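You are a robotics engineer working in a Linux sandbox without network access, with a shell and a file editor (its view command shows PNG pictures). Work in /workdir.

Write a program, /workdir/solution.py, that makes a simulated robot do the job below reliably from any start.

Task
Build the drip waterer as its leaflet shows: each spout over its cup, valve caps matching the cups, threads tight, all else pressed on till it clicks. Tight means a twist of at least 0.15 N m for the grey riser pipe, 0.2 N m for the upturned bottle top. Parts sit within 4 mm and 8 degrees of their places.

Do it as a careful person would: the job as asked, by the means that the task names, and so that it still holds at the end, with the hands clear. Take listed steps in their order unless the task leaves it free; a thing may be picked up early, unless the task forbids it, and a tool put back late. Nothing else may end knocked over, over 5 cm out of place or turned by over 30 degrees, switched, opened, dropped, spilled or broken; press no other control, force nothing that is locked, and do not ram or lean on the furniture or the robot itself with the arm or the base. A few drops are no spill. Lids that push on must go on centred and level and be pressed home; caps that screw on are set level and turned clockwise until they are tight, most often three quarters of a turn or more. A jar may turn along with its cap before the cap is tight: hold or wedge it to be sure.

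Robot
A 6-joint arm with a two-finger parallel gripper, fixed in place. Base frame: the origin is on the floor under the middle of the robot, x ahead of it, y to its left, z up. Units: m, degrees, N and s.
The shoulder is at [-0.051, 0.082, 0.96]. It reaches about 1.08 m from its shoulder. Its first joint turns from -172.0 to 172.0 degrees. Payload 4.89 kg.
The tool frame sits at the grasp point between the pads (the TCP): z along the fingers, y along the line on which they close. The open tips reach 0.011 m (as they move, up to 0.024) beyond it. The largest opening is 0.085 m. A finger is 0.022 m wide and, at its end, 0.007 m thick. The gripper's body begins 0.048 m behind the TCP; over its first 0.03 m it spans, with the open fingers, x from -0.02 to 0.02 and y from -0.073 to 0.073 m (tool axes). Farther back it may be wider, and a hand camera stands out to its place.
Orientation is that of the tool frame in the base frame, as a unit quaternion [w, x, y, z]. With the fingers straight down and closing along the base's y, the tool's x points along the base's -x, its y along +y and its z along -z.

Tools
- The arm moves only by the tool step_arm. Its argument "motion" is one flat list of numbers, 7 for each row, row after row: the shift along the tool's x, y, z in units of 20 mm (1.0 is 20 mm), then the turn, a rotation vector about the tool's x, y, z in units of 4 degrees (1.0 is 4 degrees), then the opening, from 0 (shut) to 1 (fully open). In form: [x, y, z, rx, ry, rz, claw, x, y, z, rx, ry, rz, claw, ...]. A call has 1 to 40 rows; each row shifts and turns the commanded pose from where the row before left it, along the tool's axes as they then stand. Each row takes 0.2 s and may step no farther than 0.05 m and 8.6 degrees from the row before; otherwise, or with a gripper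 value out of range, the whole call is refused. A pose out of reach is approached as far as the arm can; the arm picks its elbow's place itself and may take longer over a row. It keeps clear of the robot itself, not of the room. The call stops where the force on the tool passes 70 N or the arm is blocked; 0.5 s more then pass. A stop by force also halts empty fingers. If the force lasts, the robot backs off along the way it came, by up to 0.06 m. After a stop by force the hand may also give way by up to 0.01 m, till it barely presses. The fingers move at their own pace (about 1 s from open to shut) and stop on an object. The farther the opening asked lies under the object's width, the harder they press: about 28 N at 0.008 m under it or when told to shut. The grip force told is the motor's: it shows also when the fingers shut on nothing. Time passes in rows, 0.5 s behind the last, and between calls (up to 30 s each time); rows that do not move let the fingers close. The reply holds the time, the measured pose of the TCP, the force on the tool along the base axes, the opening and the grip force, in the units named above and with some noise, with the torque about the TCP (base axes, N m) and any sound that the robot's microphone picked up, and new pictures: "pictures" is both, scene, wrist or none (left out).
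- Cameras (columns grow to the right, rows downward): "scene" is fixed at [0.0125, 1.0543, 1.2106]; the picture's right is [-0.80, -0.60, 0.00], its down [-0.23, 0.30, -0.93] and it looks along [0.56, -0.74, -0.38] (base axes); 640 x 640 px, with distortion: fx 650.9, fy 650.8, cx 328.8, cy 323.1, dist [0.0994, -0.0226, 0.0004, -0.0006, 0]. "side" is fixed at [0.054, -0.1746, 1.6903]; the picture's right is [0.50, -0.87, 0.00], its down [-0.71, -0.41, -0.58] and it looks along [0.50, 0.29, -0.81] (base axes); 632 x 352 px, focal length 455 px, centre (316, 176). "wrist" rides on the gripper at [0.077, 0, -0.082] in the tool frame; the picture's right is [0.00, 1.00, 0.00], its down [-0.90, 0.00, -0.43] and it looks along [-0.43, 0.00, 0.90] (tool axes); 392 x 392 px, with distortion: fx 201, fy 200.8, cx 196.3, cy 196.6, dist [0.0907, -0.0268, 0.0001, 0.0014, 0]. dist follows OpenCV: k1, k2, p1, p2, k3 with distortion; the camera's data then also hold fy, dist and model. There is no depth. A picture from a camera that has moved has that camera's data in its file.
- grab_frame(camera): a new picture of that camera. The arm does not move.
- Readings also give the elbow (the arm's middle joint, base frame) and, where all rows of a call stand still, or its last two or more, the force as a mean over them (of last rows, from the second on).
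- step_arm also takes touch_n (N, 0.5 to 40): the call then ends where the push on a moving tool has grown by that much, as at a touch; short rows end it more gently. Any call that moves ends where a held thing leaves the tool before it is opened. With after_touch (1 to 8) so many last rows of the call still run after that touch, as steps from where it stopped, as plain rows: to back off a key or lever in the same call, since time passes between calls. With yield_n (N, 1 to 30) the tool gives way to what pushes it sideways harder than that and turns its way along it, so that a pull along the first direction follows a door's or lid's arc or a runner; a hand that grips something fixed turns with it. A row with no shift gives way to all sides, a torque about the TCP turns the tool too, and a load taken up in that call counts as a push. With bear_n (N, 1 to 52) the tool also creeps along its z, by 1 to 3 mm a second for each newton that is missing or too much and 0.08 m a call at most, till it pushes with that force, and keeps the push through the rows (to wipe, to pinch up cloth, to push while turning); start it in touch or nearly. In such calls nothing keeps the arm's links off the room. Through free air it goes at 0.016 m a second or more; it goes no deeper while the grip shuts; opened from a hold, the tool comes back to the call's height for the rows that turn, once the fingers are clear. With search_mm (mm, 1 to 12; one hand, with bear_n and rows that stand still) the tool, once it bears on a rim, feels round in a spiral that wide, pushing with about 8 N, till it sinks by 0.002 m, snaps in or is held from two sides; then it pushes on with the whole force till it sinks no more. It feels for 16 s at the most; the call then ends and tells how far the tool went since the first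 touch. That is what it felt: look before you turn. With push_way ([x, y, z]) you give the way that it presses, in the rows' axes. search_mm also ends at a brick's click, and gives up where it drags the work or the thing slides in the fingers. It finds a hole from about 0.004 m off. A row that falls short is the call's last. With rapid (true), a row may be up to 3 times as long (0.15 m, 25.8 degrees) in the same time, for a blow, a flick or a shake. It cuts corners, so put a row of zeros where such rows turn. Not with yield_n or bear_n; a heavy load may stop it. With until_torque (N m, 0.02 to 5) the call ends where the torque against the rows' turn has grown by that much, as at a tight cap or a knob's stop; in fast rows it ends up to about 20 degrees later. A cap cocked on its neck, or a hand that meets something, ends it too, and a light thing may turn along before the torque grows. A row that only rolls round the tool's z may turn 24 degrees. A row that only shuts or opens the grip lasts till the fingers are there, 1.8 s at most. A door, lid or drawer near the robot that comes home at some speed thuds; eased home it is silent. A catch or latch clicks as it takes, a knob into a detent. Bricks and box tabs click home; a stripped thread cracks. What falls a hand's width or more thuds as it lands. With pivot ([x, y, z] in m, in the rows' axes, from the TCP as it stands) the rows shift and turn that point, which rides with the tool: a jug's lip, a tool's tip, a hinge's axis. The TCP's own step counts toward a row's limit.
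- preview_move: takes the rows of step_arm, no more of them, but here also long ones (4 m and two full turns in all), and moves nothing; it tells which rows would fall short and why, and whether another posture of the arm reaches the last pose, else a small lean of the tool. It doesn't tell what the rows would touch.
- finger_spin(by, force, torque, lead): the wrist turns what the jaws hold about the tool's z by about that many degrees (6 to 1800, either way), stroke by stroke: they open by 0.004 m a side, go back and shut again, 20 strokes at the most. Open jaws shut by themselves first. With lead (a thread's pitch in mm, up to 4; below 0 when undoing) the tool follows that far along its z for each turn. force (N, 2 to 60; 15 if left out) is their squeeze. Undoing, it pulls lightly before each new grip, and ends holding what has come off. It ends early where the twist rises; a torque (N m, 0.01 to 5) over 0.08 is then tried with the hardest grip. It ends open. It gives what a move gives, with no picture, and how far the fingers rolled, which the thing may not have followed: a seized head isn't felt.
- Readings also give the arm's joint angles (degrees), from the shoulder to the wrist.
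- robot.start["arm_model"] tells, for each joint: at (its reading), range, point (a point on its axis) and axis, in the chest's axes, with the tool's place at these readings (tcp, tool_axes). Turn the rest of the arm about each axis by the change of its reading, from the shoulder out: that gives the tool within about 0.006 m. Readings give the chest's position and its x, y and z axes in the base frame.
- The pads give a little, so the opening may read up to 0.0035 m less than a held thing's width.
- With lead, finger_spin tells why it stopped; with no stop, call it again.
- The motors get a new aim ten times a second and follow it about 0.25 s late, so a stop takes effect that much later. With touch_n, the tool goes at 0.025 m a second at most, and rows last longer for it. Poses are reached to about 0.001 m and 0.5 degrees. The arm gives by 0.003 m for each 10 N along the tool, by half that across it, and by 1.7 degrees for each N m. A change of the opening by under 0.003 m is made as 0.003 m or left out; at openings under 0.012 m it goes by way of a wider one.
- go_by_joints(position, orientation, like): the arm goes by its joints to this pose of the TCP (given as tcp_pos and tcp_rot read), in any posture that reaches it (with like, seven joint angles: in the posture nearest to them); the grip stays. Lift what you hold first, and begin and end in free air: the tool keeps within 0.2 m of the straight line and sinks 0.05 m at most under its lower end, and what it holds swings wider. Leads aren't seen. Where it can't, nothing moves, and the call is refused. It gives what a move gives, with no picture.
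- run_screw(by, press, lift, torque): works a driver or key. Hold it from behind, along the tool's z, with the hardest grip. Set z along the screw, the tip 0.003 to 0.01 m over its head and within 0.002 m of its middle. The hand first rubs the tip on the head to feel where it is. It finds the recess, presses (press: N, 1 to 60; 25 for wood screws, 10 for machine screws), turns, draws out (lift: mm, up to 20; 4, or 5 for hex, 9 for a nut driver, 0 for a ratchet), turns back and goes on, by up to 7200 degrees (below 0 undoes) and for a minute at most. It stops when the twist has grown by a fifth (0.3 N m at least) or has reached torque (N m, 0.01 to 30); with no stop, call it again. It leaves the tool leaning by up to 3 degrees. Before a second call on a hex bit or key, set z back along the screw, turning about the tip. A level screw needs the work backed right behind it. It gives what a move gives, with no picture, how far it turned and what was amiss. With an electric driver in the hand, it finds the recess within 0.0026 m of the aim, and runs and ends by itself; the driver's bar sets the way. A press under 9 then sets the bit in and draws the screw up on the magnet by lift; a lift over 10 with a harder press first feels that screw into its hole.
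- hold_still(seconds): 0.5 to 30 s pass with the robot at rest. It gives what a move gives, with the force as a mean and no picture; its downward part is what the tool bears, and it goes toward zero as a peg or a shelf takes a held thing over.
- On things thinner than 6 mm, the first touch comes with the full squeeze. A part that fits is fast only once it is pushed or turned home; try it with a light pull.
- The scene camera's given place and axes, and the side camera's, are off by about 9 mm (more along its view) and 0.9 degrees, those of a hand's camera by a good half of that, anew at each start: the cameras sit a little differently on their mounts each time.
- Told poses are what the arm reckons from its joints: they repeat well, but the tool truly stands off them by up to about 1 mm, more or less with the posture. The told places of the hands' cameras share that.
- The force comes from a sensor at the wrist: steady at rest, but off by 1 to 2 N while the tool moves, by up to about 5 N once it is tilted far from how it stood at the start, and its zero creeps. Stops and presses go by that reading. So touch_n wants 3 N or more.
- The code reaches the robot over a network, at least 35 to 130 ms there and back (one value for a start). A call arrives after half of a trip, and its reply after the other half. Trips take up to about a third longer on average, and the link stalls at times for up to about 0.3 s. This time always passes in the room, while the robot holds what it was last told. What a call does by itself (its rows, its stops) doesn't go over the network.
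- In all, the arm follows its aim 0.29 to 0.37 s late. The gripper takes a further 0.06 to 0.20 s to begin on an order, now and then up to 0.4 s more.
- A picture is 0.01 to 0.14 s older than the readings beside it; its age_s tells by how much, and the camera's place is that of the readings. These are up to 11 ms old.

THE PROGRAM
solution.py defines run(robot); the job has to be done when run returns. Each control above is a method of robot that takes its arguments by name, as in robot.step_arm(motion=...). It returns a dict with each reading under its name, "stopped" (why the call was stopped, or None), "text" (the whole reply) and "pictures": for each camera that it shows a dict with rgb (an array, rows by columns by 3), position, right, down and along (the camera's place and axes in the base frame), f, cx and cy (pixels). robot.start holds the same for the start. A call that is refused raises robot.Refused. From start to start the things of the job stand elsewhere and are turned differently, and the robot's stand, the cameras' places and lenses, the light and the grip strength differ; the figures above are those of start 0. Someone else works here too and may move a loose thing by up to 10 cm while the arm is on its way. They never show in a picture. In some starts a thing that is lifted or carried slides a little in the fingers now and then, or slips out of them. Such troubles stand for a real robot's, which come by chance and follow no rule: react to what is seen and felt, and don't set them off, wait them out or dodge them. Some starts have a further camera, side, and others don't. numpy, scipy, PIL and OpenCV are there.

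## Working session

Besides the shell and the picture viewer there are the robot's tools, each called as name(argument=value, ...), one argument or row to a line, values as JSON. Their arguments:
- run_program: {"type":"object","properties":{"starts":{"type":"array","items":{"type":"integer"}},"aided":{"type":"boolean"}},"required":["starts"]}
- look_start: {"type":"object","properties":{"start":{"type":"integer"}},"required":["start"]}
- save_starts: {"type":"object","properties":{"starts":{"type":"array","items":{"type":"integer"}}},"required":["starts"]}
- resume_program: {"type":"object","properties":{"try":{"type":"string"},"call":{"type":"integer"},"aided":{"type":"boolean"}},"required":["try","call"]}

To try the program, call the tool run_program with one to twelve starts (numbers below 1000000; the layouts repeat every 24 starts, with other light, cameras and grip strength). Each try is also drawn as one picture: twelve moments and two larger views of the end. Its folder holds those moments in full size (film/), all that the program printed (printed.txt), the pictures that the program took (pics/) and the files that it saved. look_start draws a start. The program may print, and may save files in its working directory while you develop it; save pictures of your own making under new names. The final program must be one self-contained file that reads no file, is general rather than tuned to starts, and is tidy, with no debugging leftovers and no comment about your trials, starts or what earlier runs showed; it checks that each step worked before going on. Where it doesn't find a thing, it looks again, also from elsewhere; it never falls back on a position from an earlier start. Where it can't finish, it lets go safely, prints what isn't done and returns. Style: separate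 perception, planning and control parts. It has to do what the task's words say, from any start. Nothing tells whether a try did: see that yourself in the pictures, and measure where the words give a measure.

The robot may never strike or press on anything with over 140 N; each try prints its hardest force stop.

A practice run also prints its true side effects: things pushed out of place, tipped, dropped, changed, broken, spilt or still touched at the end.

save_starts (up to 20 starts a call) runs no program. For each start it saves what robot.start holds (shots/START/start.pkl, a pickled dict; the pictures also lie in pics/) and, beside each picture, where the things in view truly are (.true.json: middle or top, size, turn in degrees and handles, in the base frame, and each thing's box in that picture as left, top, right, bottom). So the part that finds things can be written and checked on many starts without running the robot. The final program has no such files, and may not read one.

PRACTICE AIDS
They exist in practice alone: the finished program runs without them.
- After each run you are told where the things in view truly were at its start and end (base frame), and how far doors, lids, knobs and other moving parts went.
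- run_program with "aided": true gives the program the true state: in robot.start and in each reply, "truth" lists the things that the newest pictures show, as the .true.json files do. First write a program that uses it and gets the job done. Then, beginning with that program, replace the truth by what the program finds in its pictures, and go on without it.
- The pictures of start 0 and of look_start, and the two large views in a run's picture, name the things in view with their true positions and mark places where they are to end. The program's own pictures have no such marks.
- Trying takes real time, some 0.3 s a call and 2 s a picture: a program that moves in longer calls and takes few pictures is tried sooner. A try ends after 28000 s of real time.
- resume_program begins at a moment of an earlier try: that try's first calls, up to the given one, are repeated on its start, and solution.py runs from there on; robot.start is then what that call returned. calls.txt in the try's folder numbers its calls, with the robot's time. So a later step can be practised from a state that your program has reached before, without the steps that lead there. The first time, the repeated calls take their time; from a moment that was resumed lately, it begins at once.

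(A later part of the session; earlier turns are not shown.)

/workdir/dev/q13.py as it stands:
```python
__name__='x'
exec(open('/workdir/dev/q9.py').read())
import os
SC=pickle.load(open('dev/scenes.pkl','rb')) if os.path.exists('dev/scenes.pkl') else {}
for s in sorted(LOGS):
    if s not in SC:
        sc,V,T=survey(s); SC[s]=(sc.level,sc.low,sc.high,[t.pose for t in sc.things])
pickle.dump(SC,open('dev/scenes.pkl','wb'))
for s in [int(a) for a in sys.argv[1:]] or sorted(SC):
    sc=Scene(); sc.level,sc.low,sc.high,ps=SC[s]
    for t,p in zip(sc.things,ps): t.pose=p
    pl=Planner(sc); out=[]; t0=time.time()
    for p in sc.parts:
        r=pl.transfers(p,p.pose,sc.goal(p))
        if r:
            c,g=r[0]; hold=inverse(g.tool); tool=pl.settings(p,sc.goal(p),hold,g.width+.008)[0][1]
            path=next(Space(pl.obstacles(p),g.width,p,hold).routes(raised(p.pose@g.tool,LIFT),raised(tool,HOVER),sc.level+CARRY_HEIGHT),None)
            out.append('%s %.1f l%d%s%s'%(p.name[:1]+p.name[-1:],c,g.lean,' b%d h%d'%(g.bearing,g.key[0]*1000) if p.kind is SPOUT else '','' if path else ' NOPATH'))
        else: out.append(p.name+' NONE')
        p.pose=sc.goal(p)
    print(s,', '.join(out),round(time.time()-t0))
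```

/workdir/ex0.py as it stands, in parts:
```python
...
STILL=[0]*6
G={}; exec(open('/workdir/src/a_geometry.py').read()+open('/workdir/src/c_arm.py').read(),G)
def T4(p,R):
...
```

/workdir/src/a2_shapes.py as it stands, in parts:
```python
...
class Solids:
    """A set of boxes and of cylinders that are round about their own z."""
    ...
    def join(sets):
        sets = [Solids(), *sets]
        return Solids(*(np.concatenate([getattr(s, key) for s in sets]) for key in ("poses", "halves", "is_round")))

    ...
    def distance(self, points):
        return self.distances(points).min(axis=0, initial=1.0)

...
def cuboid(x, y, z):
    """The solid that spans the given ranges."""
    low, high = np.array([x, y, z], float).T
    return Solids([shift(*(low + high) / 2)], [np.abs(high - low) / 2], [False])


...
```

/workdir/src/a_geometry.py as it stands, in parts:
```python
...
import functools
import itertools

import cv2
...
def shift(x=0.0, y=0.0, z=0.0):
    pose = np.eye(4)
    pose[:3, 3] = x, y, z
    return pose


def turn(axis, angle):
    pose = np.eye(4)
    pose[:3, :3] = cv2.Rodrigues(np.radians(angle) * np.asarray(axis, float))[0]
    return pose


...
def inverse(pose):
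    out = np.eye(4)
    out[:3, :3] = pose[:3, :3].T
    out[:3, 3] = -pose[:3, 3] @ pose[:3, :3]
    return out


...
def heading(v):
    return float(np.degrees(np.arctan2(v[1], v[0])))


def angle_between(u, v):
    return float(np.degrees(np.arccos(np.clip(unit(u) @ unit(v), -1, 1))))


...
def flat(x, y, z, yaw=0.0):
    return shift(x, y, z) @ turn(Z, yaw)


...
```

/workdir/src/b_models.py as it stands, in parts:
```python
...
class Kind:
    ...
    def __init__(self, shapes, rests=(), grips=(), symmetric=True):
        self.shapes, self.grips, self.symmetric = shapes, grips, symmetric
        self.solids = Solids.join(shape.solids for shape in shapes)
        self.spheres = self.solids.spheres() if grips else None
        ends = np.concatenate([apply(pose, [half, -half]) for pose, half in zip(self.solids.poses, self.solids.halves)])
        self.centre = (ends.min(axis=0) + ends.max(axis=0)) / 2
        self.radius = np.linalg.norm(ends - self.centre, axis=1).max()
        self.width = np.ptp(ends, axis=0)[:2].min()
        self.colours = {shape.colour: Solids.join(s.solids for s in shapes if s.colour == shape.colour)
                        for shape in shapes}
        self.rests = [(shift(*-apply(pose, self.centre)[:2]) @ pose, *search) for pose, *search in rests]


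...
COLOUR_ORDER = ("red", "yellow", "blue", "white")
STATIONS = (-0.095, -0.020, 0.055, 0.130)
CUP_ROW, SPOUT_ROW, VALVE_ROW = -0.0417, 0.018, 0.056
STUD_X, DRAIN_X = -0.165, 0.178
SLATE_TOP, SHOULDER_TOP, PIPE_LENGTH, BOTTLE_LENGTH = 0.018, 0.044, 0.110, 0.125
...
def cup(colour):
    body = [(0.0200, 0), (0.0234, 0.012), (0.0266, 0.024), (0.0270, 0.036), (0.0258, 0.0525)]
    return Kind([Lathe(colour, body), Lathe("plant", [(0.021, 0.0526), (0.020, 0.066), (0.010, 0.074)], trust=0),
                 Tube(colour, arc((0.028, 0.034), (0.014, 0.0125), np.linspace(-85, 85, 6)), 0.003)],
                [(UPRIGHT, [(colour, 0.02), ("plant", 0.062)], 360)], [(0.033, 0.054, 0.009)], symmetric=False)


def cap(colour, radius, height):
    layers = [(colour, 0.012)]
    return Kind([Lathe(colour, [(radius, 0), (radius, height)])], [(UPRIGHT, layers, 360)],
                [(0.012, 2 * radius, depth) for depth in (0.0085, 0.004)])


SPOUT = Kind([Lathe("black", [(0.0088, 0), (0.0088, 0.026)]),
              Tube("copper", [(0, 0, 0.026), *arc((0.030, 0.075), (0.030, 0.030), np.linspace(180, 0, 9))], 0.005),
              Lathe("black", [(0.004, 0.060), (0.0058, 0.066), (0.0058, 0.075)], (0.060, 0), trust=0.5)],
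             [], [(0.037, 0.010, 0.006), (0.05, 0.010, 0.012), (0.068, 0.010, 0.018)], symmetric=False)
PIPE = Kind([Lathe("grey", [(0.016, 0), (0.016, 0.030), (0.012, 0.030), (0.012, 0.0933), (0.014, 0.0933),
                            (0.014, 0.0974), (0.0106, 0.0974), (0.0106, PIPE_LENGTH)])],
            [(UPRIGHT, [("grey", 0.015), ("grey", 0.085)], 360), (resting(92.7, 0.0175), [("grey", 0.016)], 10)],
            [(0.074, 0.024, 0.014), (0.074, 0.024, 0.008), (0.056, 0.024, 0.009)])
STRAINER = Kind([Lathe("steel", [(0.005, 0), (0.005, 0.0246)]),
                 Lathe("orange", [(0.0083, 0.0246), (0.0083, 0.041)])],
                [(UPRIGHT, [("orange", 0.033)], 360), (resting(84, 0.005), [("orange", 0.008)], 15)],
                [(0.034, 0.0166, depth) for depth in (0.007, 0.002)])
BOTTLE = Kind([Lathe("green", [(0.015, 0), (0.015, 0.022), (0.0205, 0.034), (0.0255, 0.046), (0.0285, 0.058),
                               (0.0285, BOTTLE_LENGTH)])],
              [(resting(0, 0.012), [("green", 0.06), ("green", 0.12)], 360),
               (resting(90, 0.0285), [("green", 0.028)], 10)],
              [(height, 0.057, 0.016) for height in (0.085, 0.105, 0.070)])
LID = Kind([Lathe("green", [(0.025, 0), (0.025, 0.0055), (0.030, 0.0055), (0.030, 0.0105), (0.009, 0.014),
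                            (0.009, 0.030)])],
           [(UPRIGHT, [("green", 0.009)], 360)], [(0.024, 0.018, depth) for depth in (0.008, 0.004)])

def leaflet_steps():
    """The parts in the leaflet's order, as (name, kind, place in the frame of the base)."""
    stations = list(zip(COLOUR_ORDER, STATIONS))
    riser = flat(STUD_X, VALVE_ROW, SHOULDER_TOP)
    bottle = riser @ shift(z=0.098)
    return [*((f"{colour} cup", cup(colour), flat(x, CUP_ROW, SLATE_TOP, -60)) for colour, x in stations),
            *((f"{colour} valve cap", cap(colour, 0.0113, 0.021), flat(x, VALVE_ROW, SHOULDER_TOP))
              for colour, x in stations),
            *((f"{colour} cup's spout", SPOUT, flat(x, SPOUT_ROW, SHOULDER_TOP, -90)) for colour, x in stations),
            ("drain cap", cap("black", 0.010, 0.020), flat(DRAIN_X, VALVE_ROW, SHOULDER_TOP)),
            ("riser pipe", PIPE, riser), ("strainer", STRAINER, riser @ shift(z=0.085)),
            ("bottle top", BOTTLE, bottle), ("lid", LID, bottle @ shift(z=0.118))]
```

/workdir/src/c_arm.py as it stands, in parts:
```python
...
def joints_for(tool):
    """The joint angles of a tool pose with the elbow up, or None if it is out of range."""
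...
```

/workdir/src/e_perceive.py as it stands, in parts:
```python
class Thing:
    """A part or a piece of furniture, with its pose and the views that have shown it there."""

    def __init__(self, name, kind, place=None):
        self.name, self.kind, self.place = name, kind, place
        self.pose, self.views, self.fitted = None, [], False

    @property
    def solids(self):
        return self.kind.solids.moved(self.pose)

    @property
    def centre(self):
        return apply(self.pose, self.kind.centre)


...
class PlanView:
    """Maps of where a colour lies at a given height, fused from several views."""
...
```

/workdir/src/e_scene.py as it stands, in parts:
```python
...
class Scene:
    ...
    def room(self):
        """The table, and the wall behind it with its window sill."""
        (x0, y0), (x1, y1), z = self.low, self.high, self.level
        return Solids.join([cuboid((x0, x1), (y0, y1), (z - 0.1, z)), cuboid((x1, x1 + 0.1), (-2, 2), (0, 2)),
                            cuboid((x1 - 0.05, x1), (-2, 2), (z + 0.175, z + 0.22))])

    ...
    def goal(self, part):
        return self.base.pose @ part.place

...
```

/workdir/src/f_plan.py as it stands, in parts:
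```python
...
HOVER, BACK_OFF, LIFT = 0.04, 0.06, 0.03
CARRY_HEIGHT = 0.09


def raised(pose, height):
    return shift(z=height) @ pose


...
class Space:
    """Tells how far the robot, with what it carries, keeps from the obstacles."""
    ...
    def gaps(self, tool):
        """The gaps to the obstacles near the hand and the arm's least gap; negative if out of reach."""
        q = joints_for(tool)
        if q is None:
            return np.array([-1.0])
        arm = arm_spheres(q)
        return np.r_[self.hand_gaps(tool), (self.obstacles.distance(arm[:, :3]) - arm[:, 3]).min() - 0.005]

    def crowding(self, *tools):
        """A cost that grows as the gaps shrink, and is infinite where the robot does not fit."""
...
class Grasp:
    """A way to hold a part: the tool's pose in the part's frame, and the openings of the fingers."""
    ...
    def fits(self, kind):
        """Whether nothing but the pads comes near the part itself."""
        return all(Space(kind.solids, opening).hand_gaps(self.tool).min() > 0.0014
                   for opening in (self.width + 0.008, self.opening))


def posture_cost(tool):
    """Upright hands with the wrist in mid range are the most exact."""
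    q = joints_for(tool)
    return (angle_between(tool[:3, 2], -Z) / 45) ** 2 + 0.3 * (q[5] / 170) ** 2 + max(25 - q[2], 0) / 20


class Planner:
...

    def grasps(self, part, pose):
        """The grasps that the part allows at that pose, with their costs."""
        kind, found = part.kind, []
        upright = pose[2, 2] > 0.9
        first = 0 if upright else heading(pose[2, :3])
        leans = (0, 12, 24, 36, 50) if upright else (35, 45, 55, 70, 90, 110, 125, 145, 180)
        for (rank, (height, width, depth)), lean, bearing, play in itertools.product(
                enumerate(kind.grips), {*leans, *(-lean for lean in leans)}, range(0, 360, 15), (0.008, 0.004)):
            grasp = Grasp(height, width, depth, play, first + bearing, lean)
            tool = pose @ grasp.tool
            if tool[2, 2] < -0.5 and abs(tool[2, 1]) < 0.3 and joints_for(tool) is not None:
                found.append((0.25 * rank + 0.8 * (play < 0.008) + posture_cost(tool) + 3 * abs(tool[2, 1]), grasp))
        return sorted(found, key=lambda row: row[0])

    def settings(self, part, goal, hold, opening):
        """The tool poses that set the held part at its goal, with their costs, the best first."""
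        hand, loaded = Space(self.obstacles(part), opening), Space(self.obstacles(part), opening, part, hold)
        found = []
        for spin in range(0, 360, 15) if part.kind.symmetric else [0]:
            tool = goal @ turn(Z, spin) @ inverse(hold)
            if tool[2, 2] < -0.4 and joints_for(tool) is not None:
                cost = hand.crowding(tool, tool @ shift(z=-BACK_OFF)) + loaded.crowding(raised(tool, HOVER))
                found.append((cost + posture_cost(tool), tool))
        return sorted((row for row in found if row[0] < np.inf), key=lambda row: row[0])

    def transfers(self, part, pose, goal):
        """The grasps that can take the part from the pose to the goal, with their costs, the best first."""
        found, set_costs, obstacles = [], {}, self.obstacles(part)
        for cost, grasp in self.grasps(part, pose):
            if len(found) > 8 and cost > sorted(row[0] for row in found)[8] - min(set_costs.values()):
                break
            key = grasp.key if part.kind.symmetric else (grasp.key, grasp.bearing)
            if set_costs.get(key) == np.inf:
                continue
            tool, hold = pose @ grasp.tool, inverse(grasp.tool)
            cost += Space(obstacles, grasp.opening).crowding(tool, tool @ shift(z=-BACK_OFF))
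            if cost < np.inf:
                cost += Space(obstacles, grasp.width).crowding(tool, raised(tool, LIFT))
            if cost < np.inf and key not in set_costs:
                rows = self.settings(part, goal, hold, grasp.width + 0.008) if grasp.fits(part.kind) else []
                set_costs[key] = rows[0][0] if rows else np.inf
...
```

View /workdir/v/a.png

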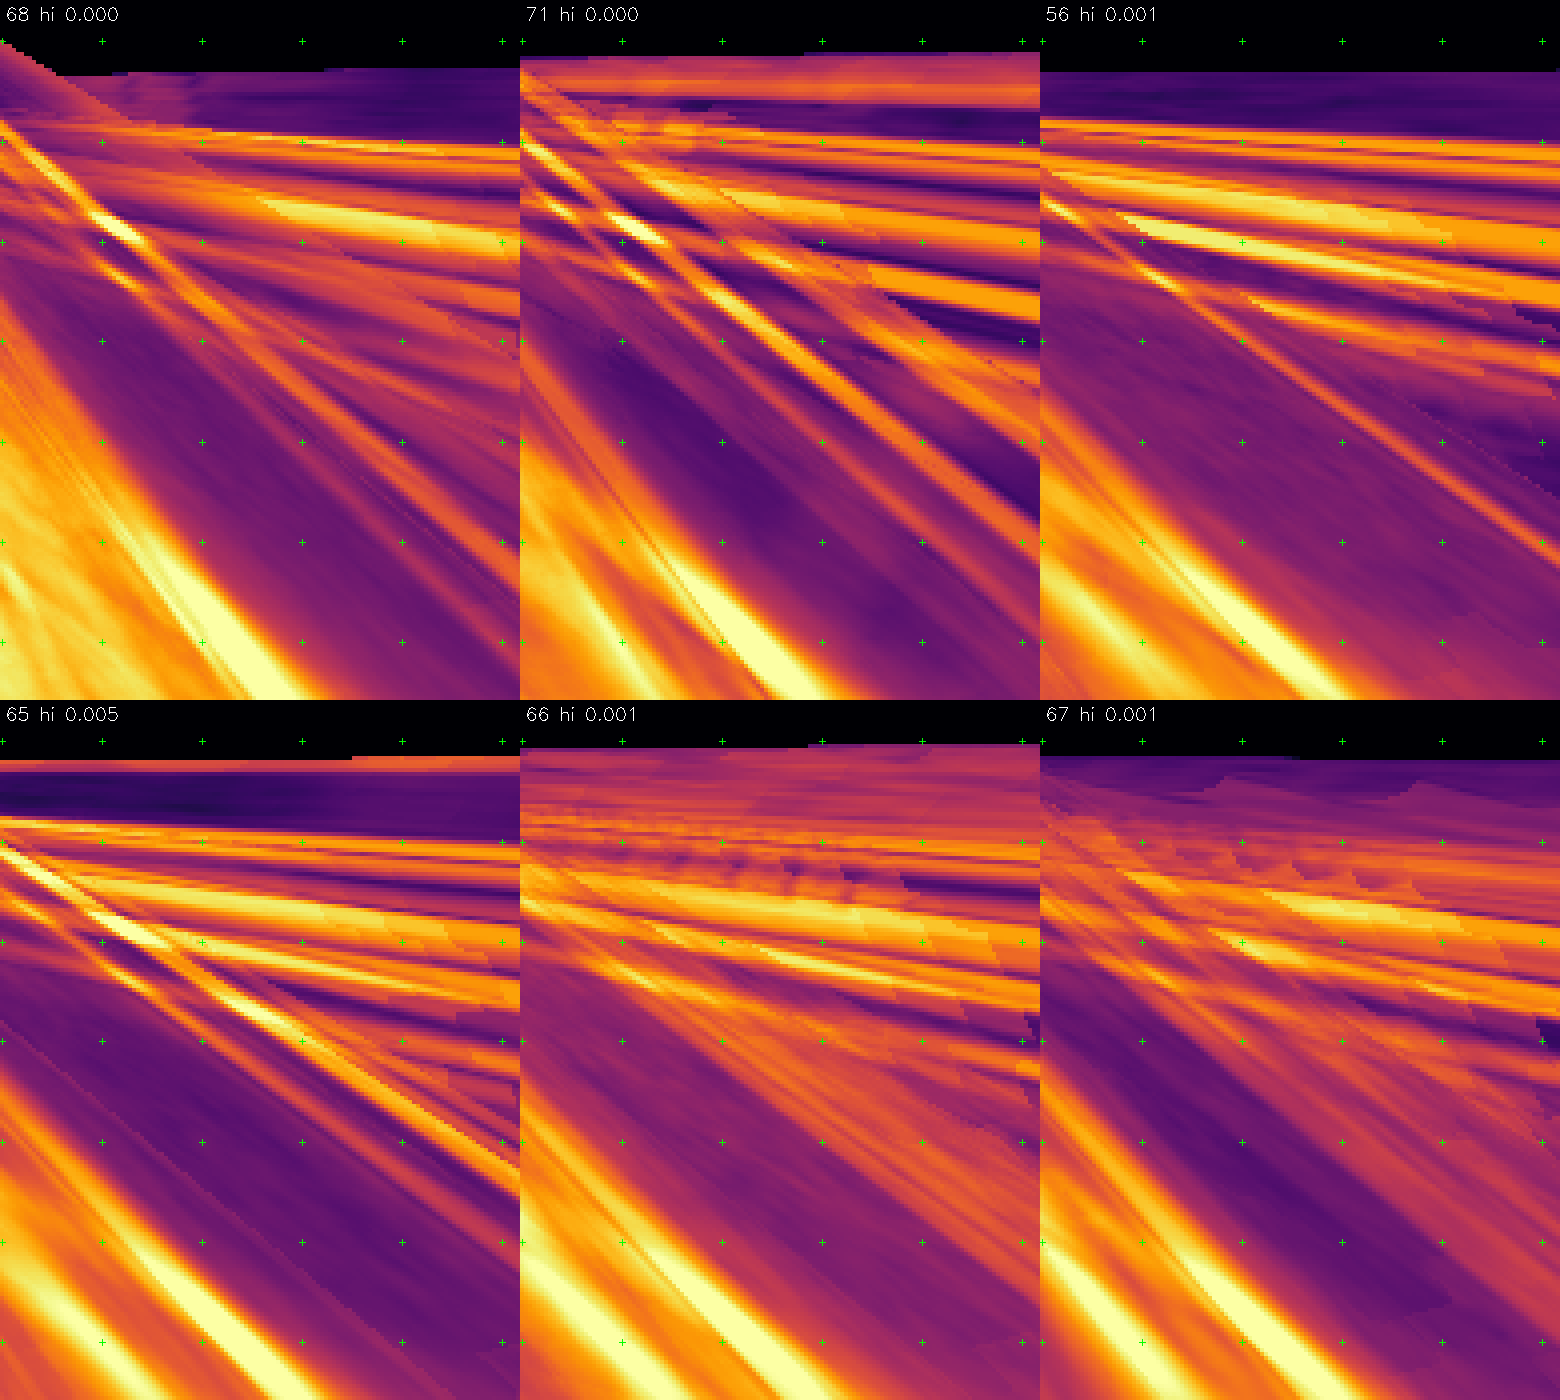

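```bash
cd /workdir; python - <<'E'
s=open('src/a_geometry.py').read()
s=s.replace("import itertools\n","import heapq\nimport itertools\nfrom collections import namedtuple\n")
open('src/a_geometry.py','w').write(s)
s=open('src/e_scene.py').read()
old=s[s.index("        return Solids.join([cuboid((x0, x1)"):s.index("    def solids(self")]
s=s.replace(old,'''        return Solids.join([cuboid((x0, x1), (y0, y1), (z - 0.1, z)), cuboid((x1, x1 + 0.1), (-2, 2), (0, z + 0.2)),
                            cuboid((x1 + 0.02, x1 + 0.1), (-2, 2), (0, 2)),
                            cuboid((x1 - 0.046, x1 + 0.1), (-2, 2), (z + 0.175, z + 0.213))])

''')
open('src/e_scene.py','w').write(s)
s=open('src/b_models.py').read()
s=s.replace("[(0.074, 0.024, 0.014), (0.074, 0.024, 0.008), (0.056, 0.024, 0.009)]","[(height, 0.024, depth) for height in (0.074, 0.056) for depth in (0.013, 0.008, 0.004)]")
s=s.replace("[(height, 0.057, 0.016) for height in (0.085, 0.105, 0.070)]","[(height, 0.057, depth) for height in (0.085, 0.105, 0.070) for depth in (0.016, 0.008)]")
s=s[:s.index('\n\ndef leaflet_steps')]+'''

# How a part joins the waterer. entry: the height over its seat at which it can first touch anything;
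# play: the most by which it stands over its seat once it has slid on; torque: the least twist of a thread.
Joint = namedtuple("Joint", "fixing entry play torque", defaults=[0.0])


def leaflet_steps():
    """The parts in the leaflet's order, as (name, kind, place in the frame of the base, joint)."""
    stations = list(zip(COLOUR_ORDER, STATIONS))
    riser = flat(STUD_X, VALVE_ROW, SHOULDER_TOP)
    bottle = riser @ shift(z=0.098)
    return [*((f"{colour} cup", cup(colour), flat(x, CUP_ROW, SLATE_TOP, -60), Joint("rest", 0.008, 0.003))
              for colour, x in stations),
            *((f"{colour} valve cap", cap(colour, 0.0113, 0.021), flat(x, VALVE_ROW, SHOULDER_TOP),
               Joint("press", 0.011, 0.005)) for colour, x in stations),
            *((f"{colour} cup's spout", SPOUT, flat(x, SPOUT_ROW, SHOULDER_TOP, -90), Joint("push", 0.014, 0.006))
              for colour, x in stations),
            ("drain cap", cap("black", 0.010, 0.020), flat(DRAIN_X, VALVE_ROW, SHOULDER_TOP), Joint("press", 0.011, 0.005)),
            ("riser pipe", PIPE, riser, Joint("screw", 0.011, 0.008, 0.15)),
            ("strainer", STRAINER, riser @ shift(z=0.085), Joint("rest", 0.025, 0.005)),
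            ("bottle top", BOTTLE, bottle, Joint("screw", 0.028, 0.0105, 0.2)),
            ("lid", LID, bottle @ shift(z=0.118), Joint("press", 0.007, 0.004))]
'''
s=s.replace("        self.width =","        self.top = ends[:, 2].max()\n        self.width =")
open('src/b_models.py','w').write(s)
s=open('src/e_perceive.py').read()
s=s.replace('''    def __init__(self, name, kind, place=None):
        self.name, self.kind, self.place = name, kind, place
        self.pose, self.views, self.fitted = None, [], False
''','''    def __init__(self, name, kind, place=None, joint=None):
        self.name, self.kind, self.place, self.joint = name, kind, place, joint
        self.pose, self.quality, self.fixed = None, 0.0, False
''').replace("with its pose and the views that have shown it there.","with its pose and how well the pictures bore that out.")
open('src/e_perceive.py','w').write(s)
s=open('src/f_plan.py').read()
s=s[:s.index('    def grasps(')]+'''    def grasps(self, part, pose):
        """The grasps of the part at that pose that the arm can reach from above, with their costs."""
        upright = pose[2, 2] > 0.9
        first = 0 if upright else heading(pose[2, :3])
        leans = (0, 12, 24, 36, 50) if upright else (35, 45, 55, 70, 90, 110, 125, 145, 180)
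        bearings = range(0, 360, 15) if upright else [b + turned for b in (0, 180) for turned in (0, -8, 8, -16, 16, -24, 24)]
        for (rank, grip), lean, bearing, play in itertools.product(
                enumerate(part.kind.grips), {*leans, *(-lean for lean in leans)}, bearings, (0.008, 0.004)):
            grasp = Grasp(*grip, play, first + bearing, lean)
            tool = pose @ grasp.tool
            if tool[2, 2] < -0.5 and joints_for(tool) is not None:
                yield 0.2 * rank + 0.8 * (play < 0.008) + posture_cost(tool) + 3 * abs(tool[2, 1]), grasp

    def settings(self, part, goal, hold, opening):
        """The tool poses that set the held part at its goal, with their costs, the best first."""
        obstacles = self.obstacles(part)
        hand, loaded = Space(obstacles, opening), Space(obstacles, opening, part, hold)
        tools = [goal @ turn(Z, spin) @ inverse(hold) for spin in (range(0, 360, 15) if part.kind.symmetric else [0])]
        return cheapest(((posture_cost(tool) + 3 * abs(tool[2, 1]), tool) for tool in tools
                         if tool[2, 2] < -0.4 and joints_for(tool) is not None),
                        lambda tool: hand.crowding(tool, tool @ shift(z=-BACK_OFF)) + loaded.crowding(raised(tool, HOVER)))

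    def picks(self, part, pose, *stages):
        """The grasps that can take the part from that pose, the best first; the stages add further costs."""
        obstacles = self.obstacles(part)

        def approach(grasp):
            return Space(obstacles, grasp.opening).crowding(pose @ grasp.tool, pose @ grasp.tool @ shift(z=-BACK_OFF))

        def lift(grasp):
            if not grasp.fits(part.kind):
                return np.inf
            return Space(obstacles, grasp.width).crowding(pose @ grasp.tool, raised(pose @ grasp.tool, LIFT))

        return cheapest(self.grasps(part, pose), *stages[:-1], approach, lift, *stages[-1:])

    def transfers(self, part, pose, goal):
        """The grasps that can take the part from the pose to the goal, the best first."""
        costs = {}

        def least(grasp):
            return (grasp.lean / 45) ** 2 if goal[2, 2] > 0.9 else 0.0

        def setting(grasp):
            key = grasp.key if part.kind.symmetric else (grasp.key, grasp.bearing)
            if key not in costs:
                costs[key] = next(self.settings(part, goal, inverse(grasp.tool), grasp.width + RELEASE), [np.inf])[0]
            return costs[key] - least(grasp)

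        return self.picks(part, pose, lambda grasp: least(grasp) if least(grasp) < 2.2 else np.inf, setting)

    def free_spots(self, part):
        """Points of the table that are far from other things and easy to reach, the best first."""
        scene = self.scene
        points = PlanView([], scene.low + 0.07, scene.high - 0.07, 0.02).grid.reshape(-1, 3) + scene.level * Z
        room = np.minimum(scene.solids(part).distance(points + 0.01 * Z), 0.13)
        costs = -room + 0.25 * np.abs(np.linalg.norm((points - SHOULDER)[:, :2], axis=1) - 0.6)
        costs += 0.03 * np.linalg.norm(points - scene.base.centre, axis=1)
        spots = []
        for index in np.argsort(costs):
            if room[index] > part.kind.radius + 0.012 and all(np.linalg.norm(points[index] - spot) > 0.08 for spot in spots):
                spots.append(points[index])
        return spots[:4]

    def stopovers(self, part, goal):
        """Poses on the table at which a part that can't go straight to its goal can be taken anew."""
        for spot, (rest, _, _) in itertools.product(self.free_spots(part), part.kind.rests):
            yaws = [0] if part.kind.symmetric and rest[2, 2] > 0.9 else (0, 180, 90, -90, 45, -45, 135, -135)
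            for yaw in yaws if rest[2, 3] < 0.005 or rest[2, 2] < 0.9 else ():
                pose = flat(*spot, heading(spot - SHOULDER) + yaw) @ rest
                if next(self.transfers(part, part.pose, pose), None) and next(self.transfers(part, pose, goal), None):
                    yield pose

    def pressings(self, part):
        """Tool poses with the shut fingertips on the top of the part, the best first."""
        space = Space(self.obstacles(part), 0)
        tools = [part.pose @ Grasp(part.kind.top, 0, 0, 0, bearing, lean).tool
                 for bearing in range(0, 360, 15) for lean in (0, -10, 10)]
        return cheapest(((posture_cost(tool) + 20 * (1 + tool[2, 2]), tool) for tool in tools if joints_for(tool) is not None),
                        lambda tool: space.crowding(tool, raised(tool, 0.02)))

    def strokes(self, part, grip, step=8):
        """The longest run of tool poses that turns the part clockwise about its own axis, and their opening."""
        best, opening = [], grip[1] + RELEASE
        space = Space(self.obstacles(part), opening)
        for lean in (0, 15, -15, 30, -30, 45, -45):
            tools = [part.pose @ Grasp(*grip, 0, -bearing, lean).tool for bearing in range(0, 360, step)]
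            rolls = [joints_for(tool)[5] if space.gaps(tool).min() > 0.006 else None for tool in tools]
            run = []
            for i in list(range(len(tools))) * 2:
                joined = rolls[i] is not None and rolls[i - 1] is not None and abs(rolls[i] - rolls[i - 1]) < 90
                run = run + [tools[i]] if joined else []
                best = max(best, run[:40], key=len)
            if len(best) * step >= 100 - abs(lean):
                break
        return best, opening
'''
s=s.replace('''def raised(''','''def cheapest(options, *stages):
    """Yields (cost, option) by rising cost. Each stage adds to the cost, and is reckoned only when needed."""
    heap = sorted((cost, index, 0, option) for index, (cost, option) in enumerate(options))
    while heap:
        cost, index, stage, option = heapq.heappop(heap)
        if stage == len(stages):
            yield cost, option
        elif (cost := cost + stages[stage](option)) < np.inf:
            heapq.heappush(heap, (cost, index, stage + 1, option))


def raised(''',1).replace("CARRY_HEIGHT = 0.09","CARRY_HEIGHT, RELEASE = 0.09, 0.010")
open('src/f_plan.py','w').write(s)
s=open('dev/q13.py').read()
s=s.replace("r=pl.transfers(p,p.pose,sc.goal(p))","r=next(pl.transfers(p,p.pose,sc.goal(p)),None)").replace("c,g=r[0]","c,g=r").replace("pl.settings(p,sc.goal(p),hold,g.width+.008)[0][1]","next(pl.settings(p,sc.goal(p),hold,g.width+RELEASE))[1]")
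s=s.replace("out.append('%s %.1f","if c>1.5 or not path: out.append('%s %.1f").replace("else: out.append(p.name+' NONE')","else:\n            t1=time.time(); r=next(pl.stopovers(p,sc.goal(p)),None); out.append(p.name+(' NONE' if r is None else ' via %s t%d'%(r[:2,3].round(2),angle_between(r[:3,2],Z)))+' %ds'%(time.time()-t1))")
s+="        if p.joint.torque: out.append('arc %d'%(8*len(pl.strokes(p,(0.08,0.024,0.016) if p.kind is PIPE else (0.11,0.057,0.008))[0])))\n" if False else ""
s=s.replace("        p.pose=sc.goal(p)\n","        p.pose=sc.goal(p)\n        if p.joint.torque: out.append('arc %d'%(8*len(pl.strokes(p,(0.08,0.024,0.016) if p.kind is PIPE else (0.11,0.057,0.008))[0])))\n        if p.joint.fixing=='press' and not next(pl.pressings(p),None): out.append('NOPRESS '+p.name)\n")
open('dev/q13.py','w').write(s)
E
python dev/q13.py
```

```text
Still running in the background as job /tmp/bash_jobs.1000/3634e7c324ee (pid 3319).
```

```bash
cat /tmp/bash_jobs.1000/3634e7c324ee/stdout | tail -150; cat /tmp/bash_jobs.1000/3634e7c324ee/stderr | tail; cd /workdir; wc -l src/*
```

```text
50 re 3.3 l55, arc 320, sr 3.8 l55, bp 2.4 l55, arc 320 8
51 bp 1.5 l24, wp 1.5 l24, dp 1.7 l24, re 3.2 l55, arc 320, bp 2.1 l-45, arc 320 9
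53 rt 1.9 l36 b165 h37, riser pipe via [0.4  0.43] t92 0s, arc 320, bottle top via [0.4  0.43] t90 0s, arc 320 13
56 re 3.3 l55, arc 320, arc 320 10
57 re 3.2 l-55, arc 320, bp 3.3 l55, arc 320 10
58 riser pipe via [0.36 0.47] t92 1s, arc 320, sr 2.1 l12, bp 2.5 l55, arc 320 11
63 re 3.2 l55, arc 320, arc 320 8
64 re 3.3 l55, arc 320, bp 2.6 l45, arc 320 8
65 re 4.8 l55, arc 320, bottle top via [0.32 0.47] t90 1s, arc 320 10
66 riser pipe via [0.31 0.48] t92 0s, arc 320, arc 320 10
67 rp 4.8 l-36, re 3.3 l55, arc 320, strainer NONE 35s, bp 2.2 l45, arc 320 45
68 drain cap NONE 3s, riser pipe NONE 117s, arc 24, strainer NONE 188s, bottle top NONE 144s, arc 232 475
69 riser pipe via [0.31 0.49] t92 2s, arc 320, bottle top via [0.31 0.48] t90 0s, arc 320 13
71 rp 2.2 l12, re 3.3 l-55, arc 88, sr 2.2 l0, bp 2.3 l45, arc 320 10
  197 src/a2_shapes.py
   95 src/a_geometry.py
  127 src/b_models.py
   97 src/c_arm.py
  172 src/d_view.py
  174 src/e_perceive.py
  128 src/e_scene.py
  241 src/f_plan.py
   73 src/g_control.py
 1304 total
```

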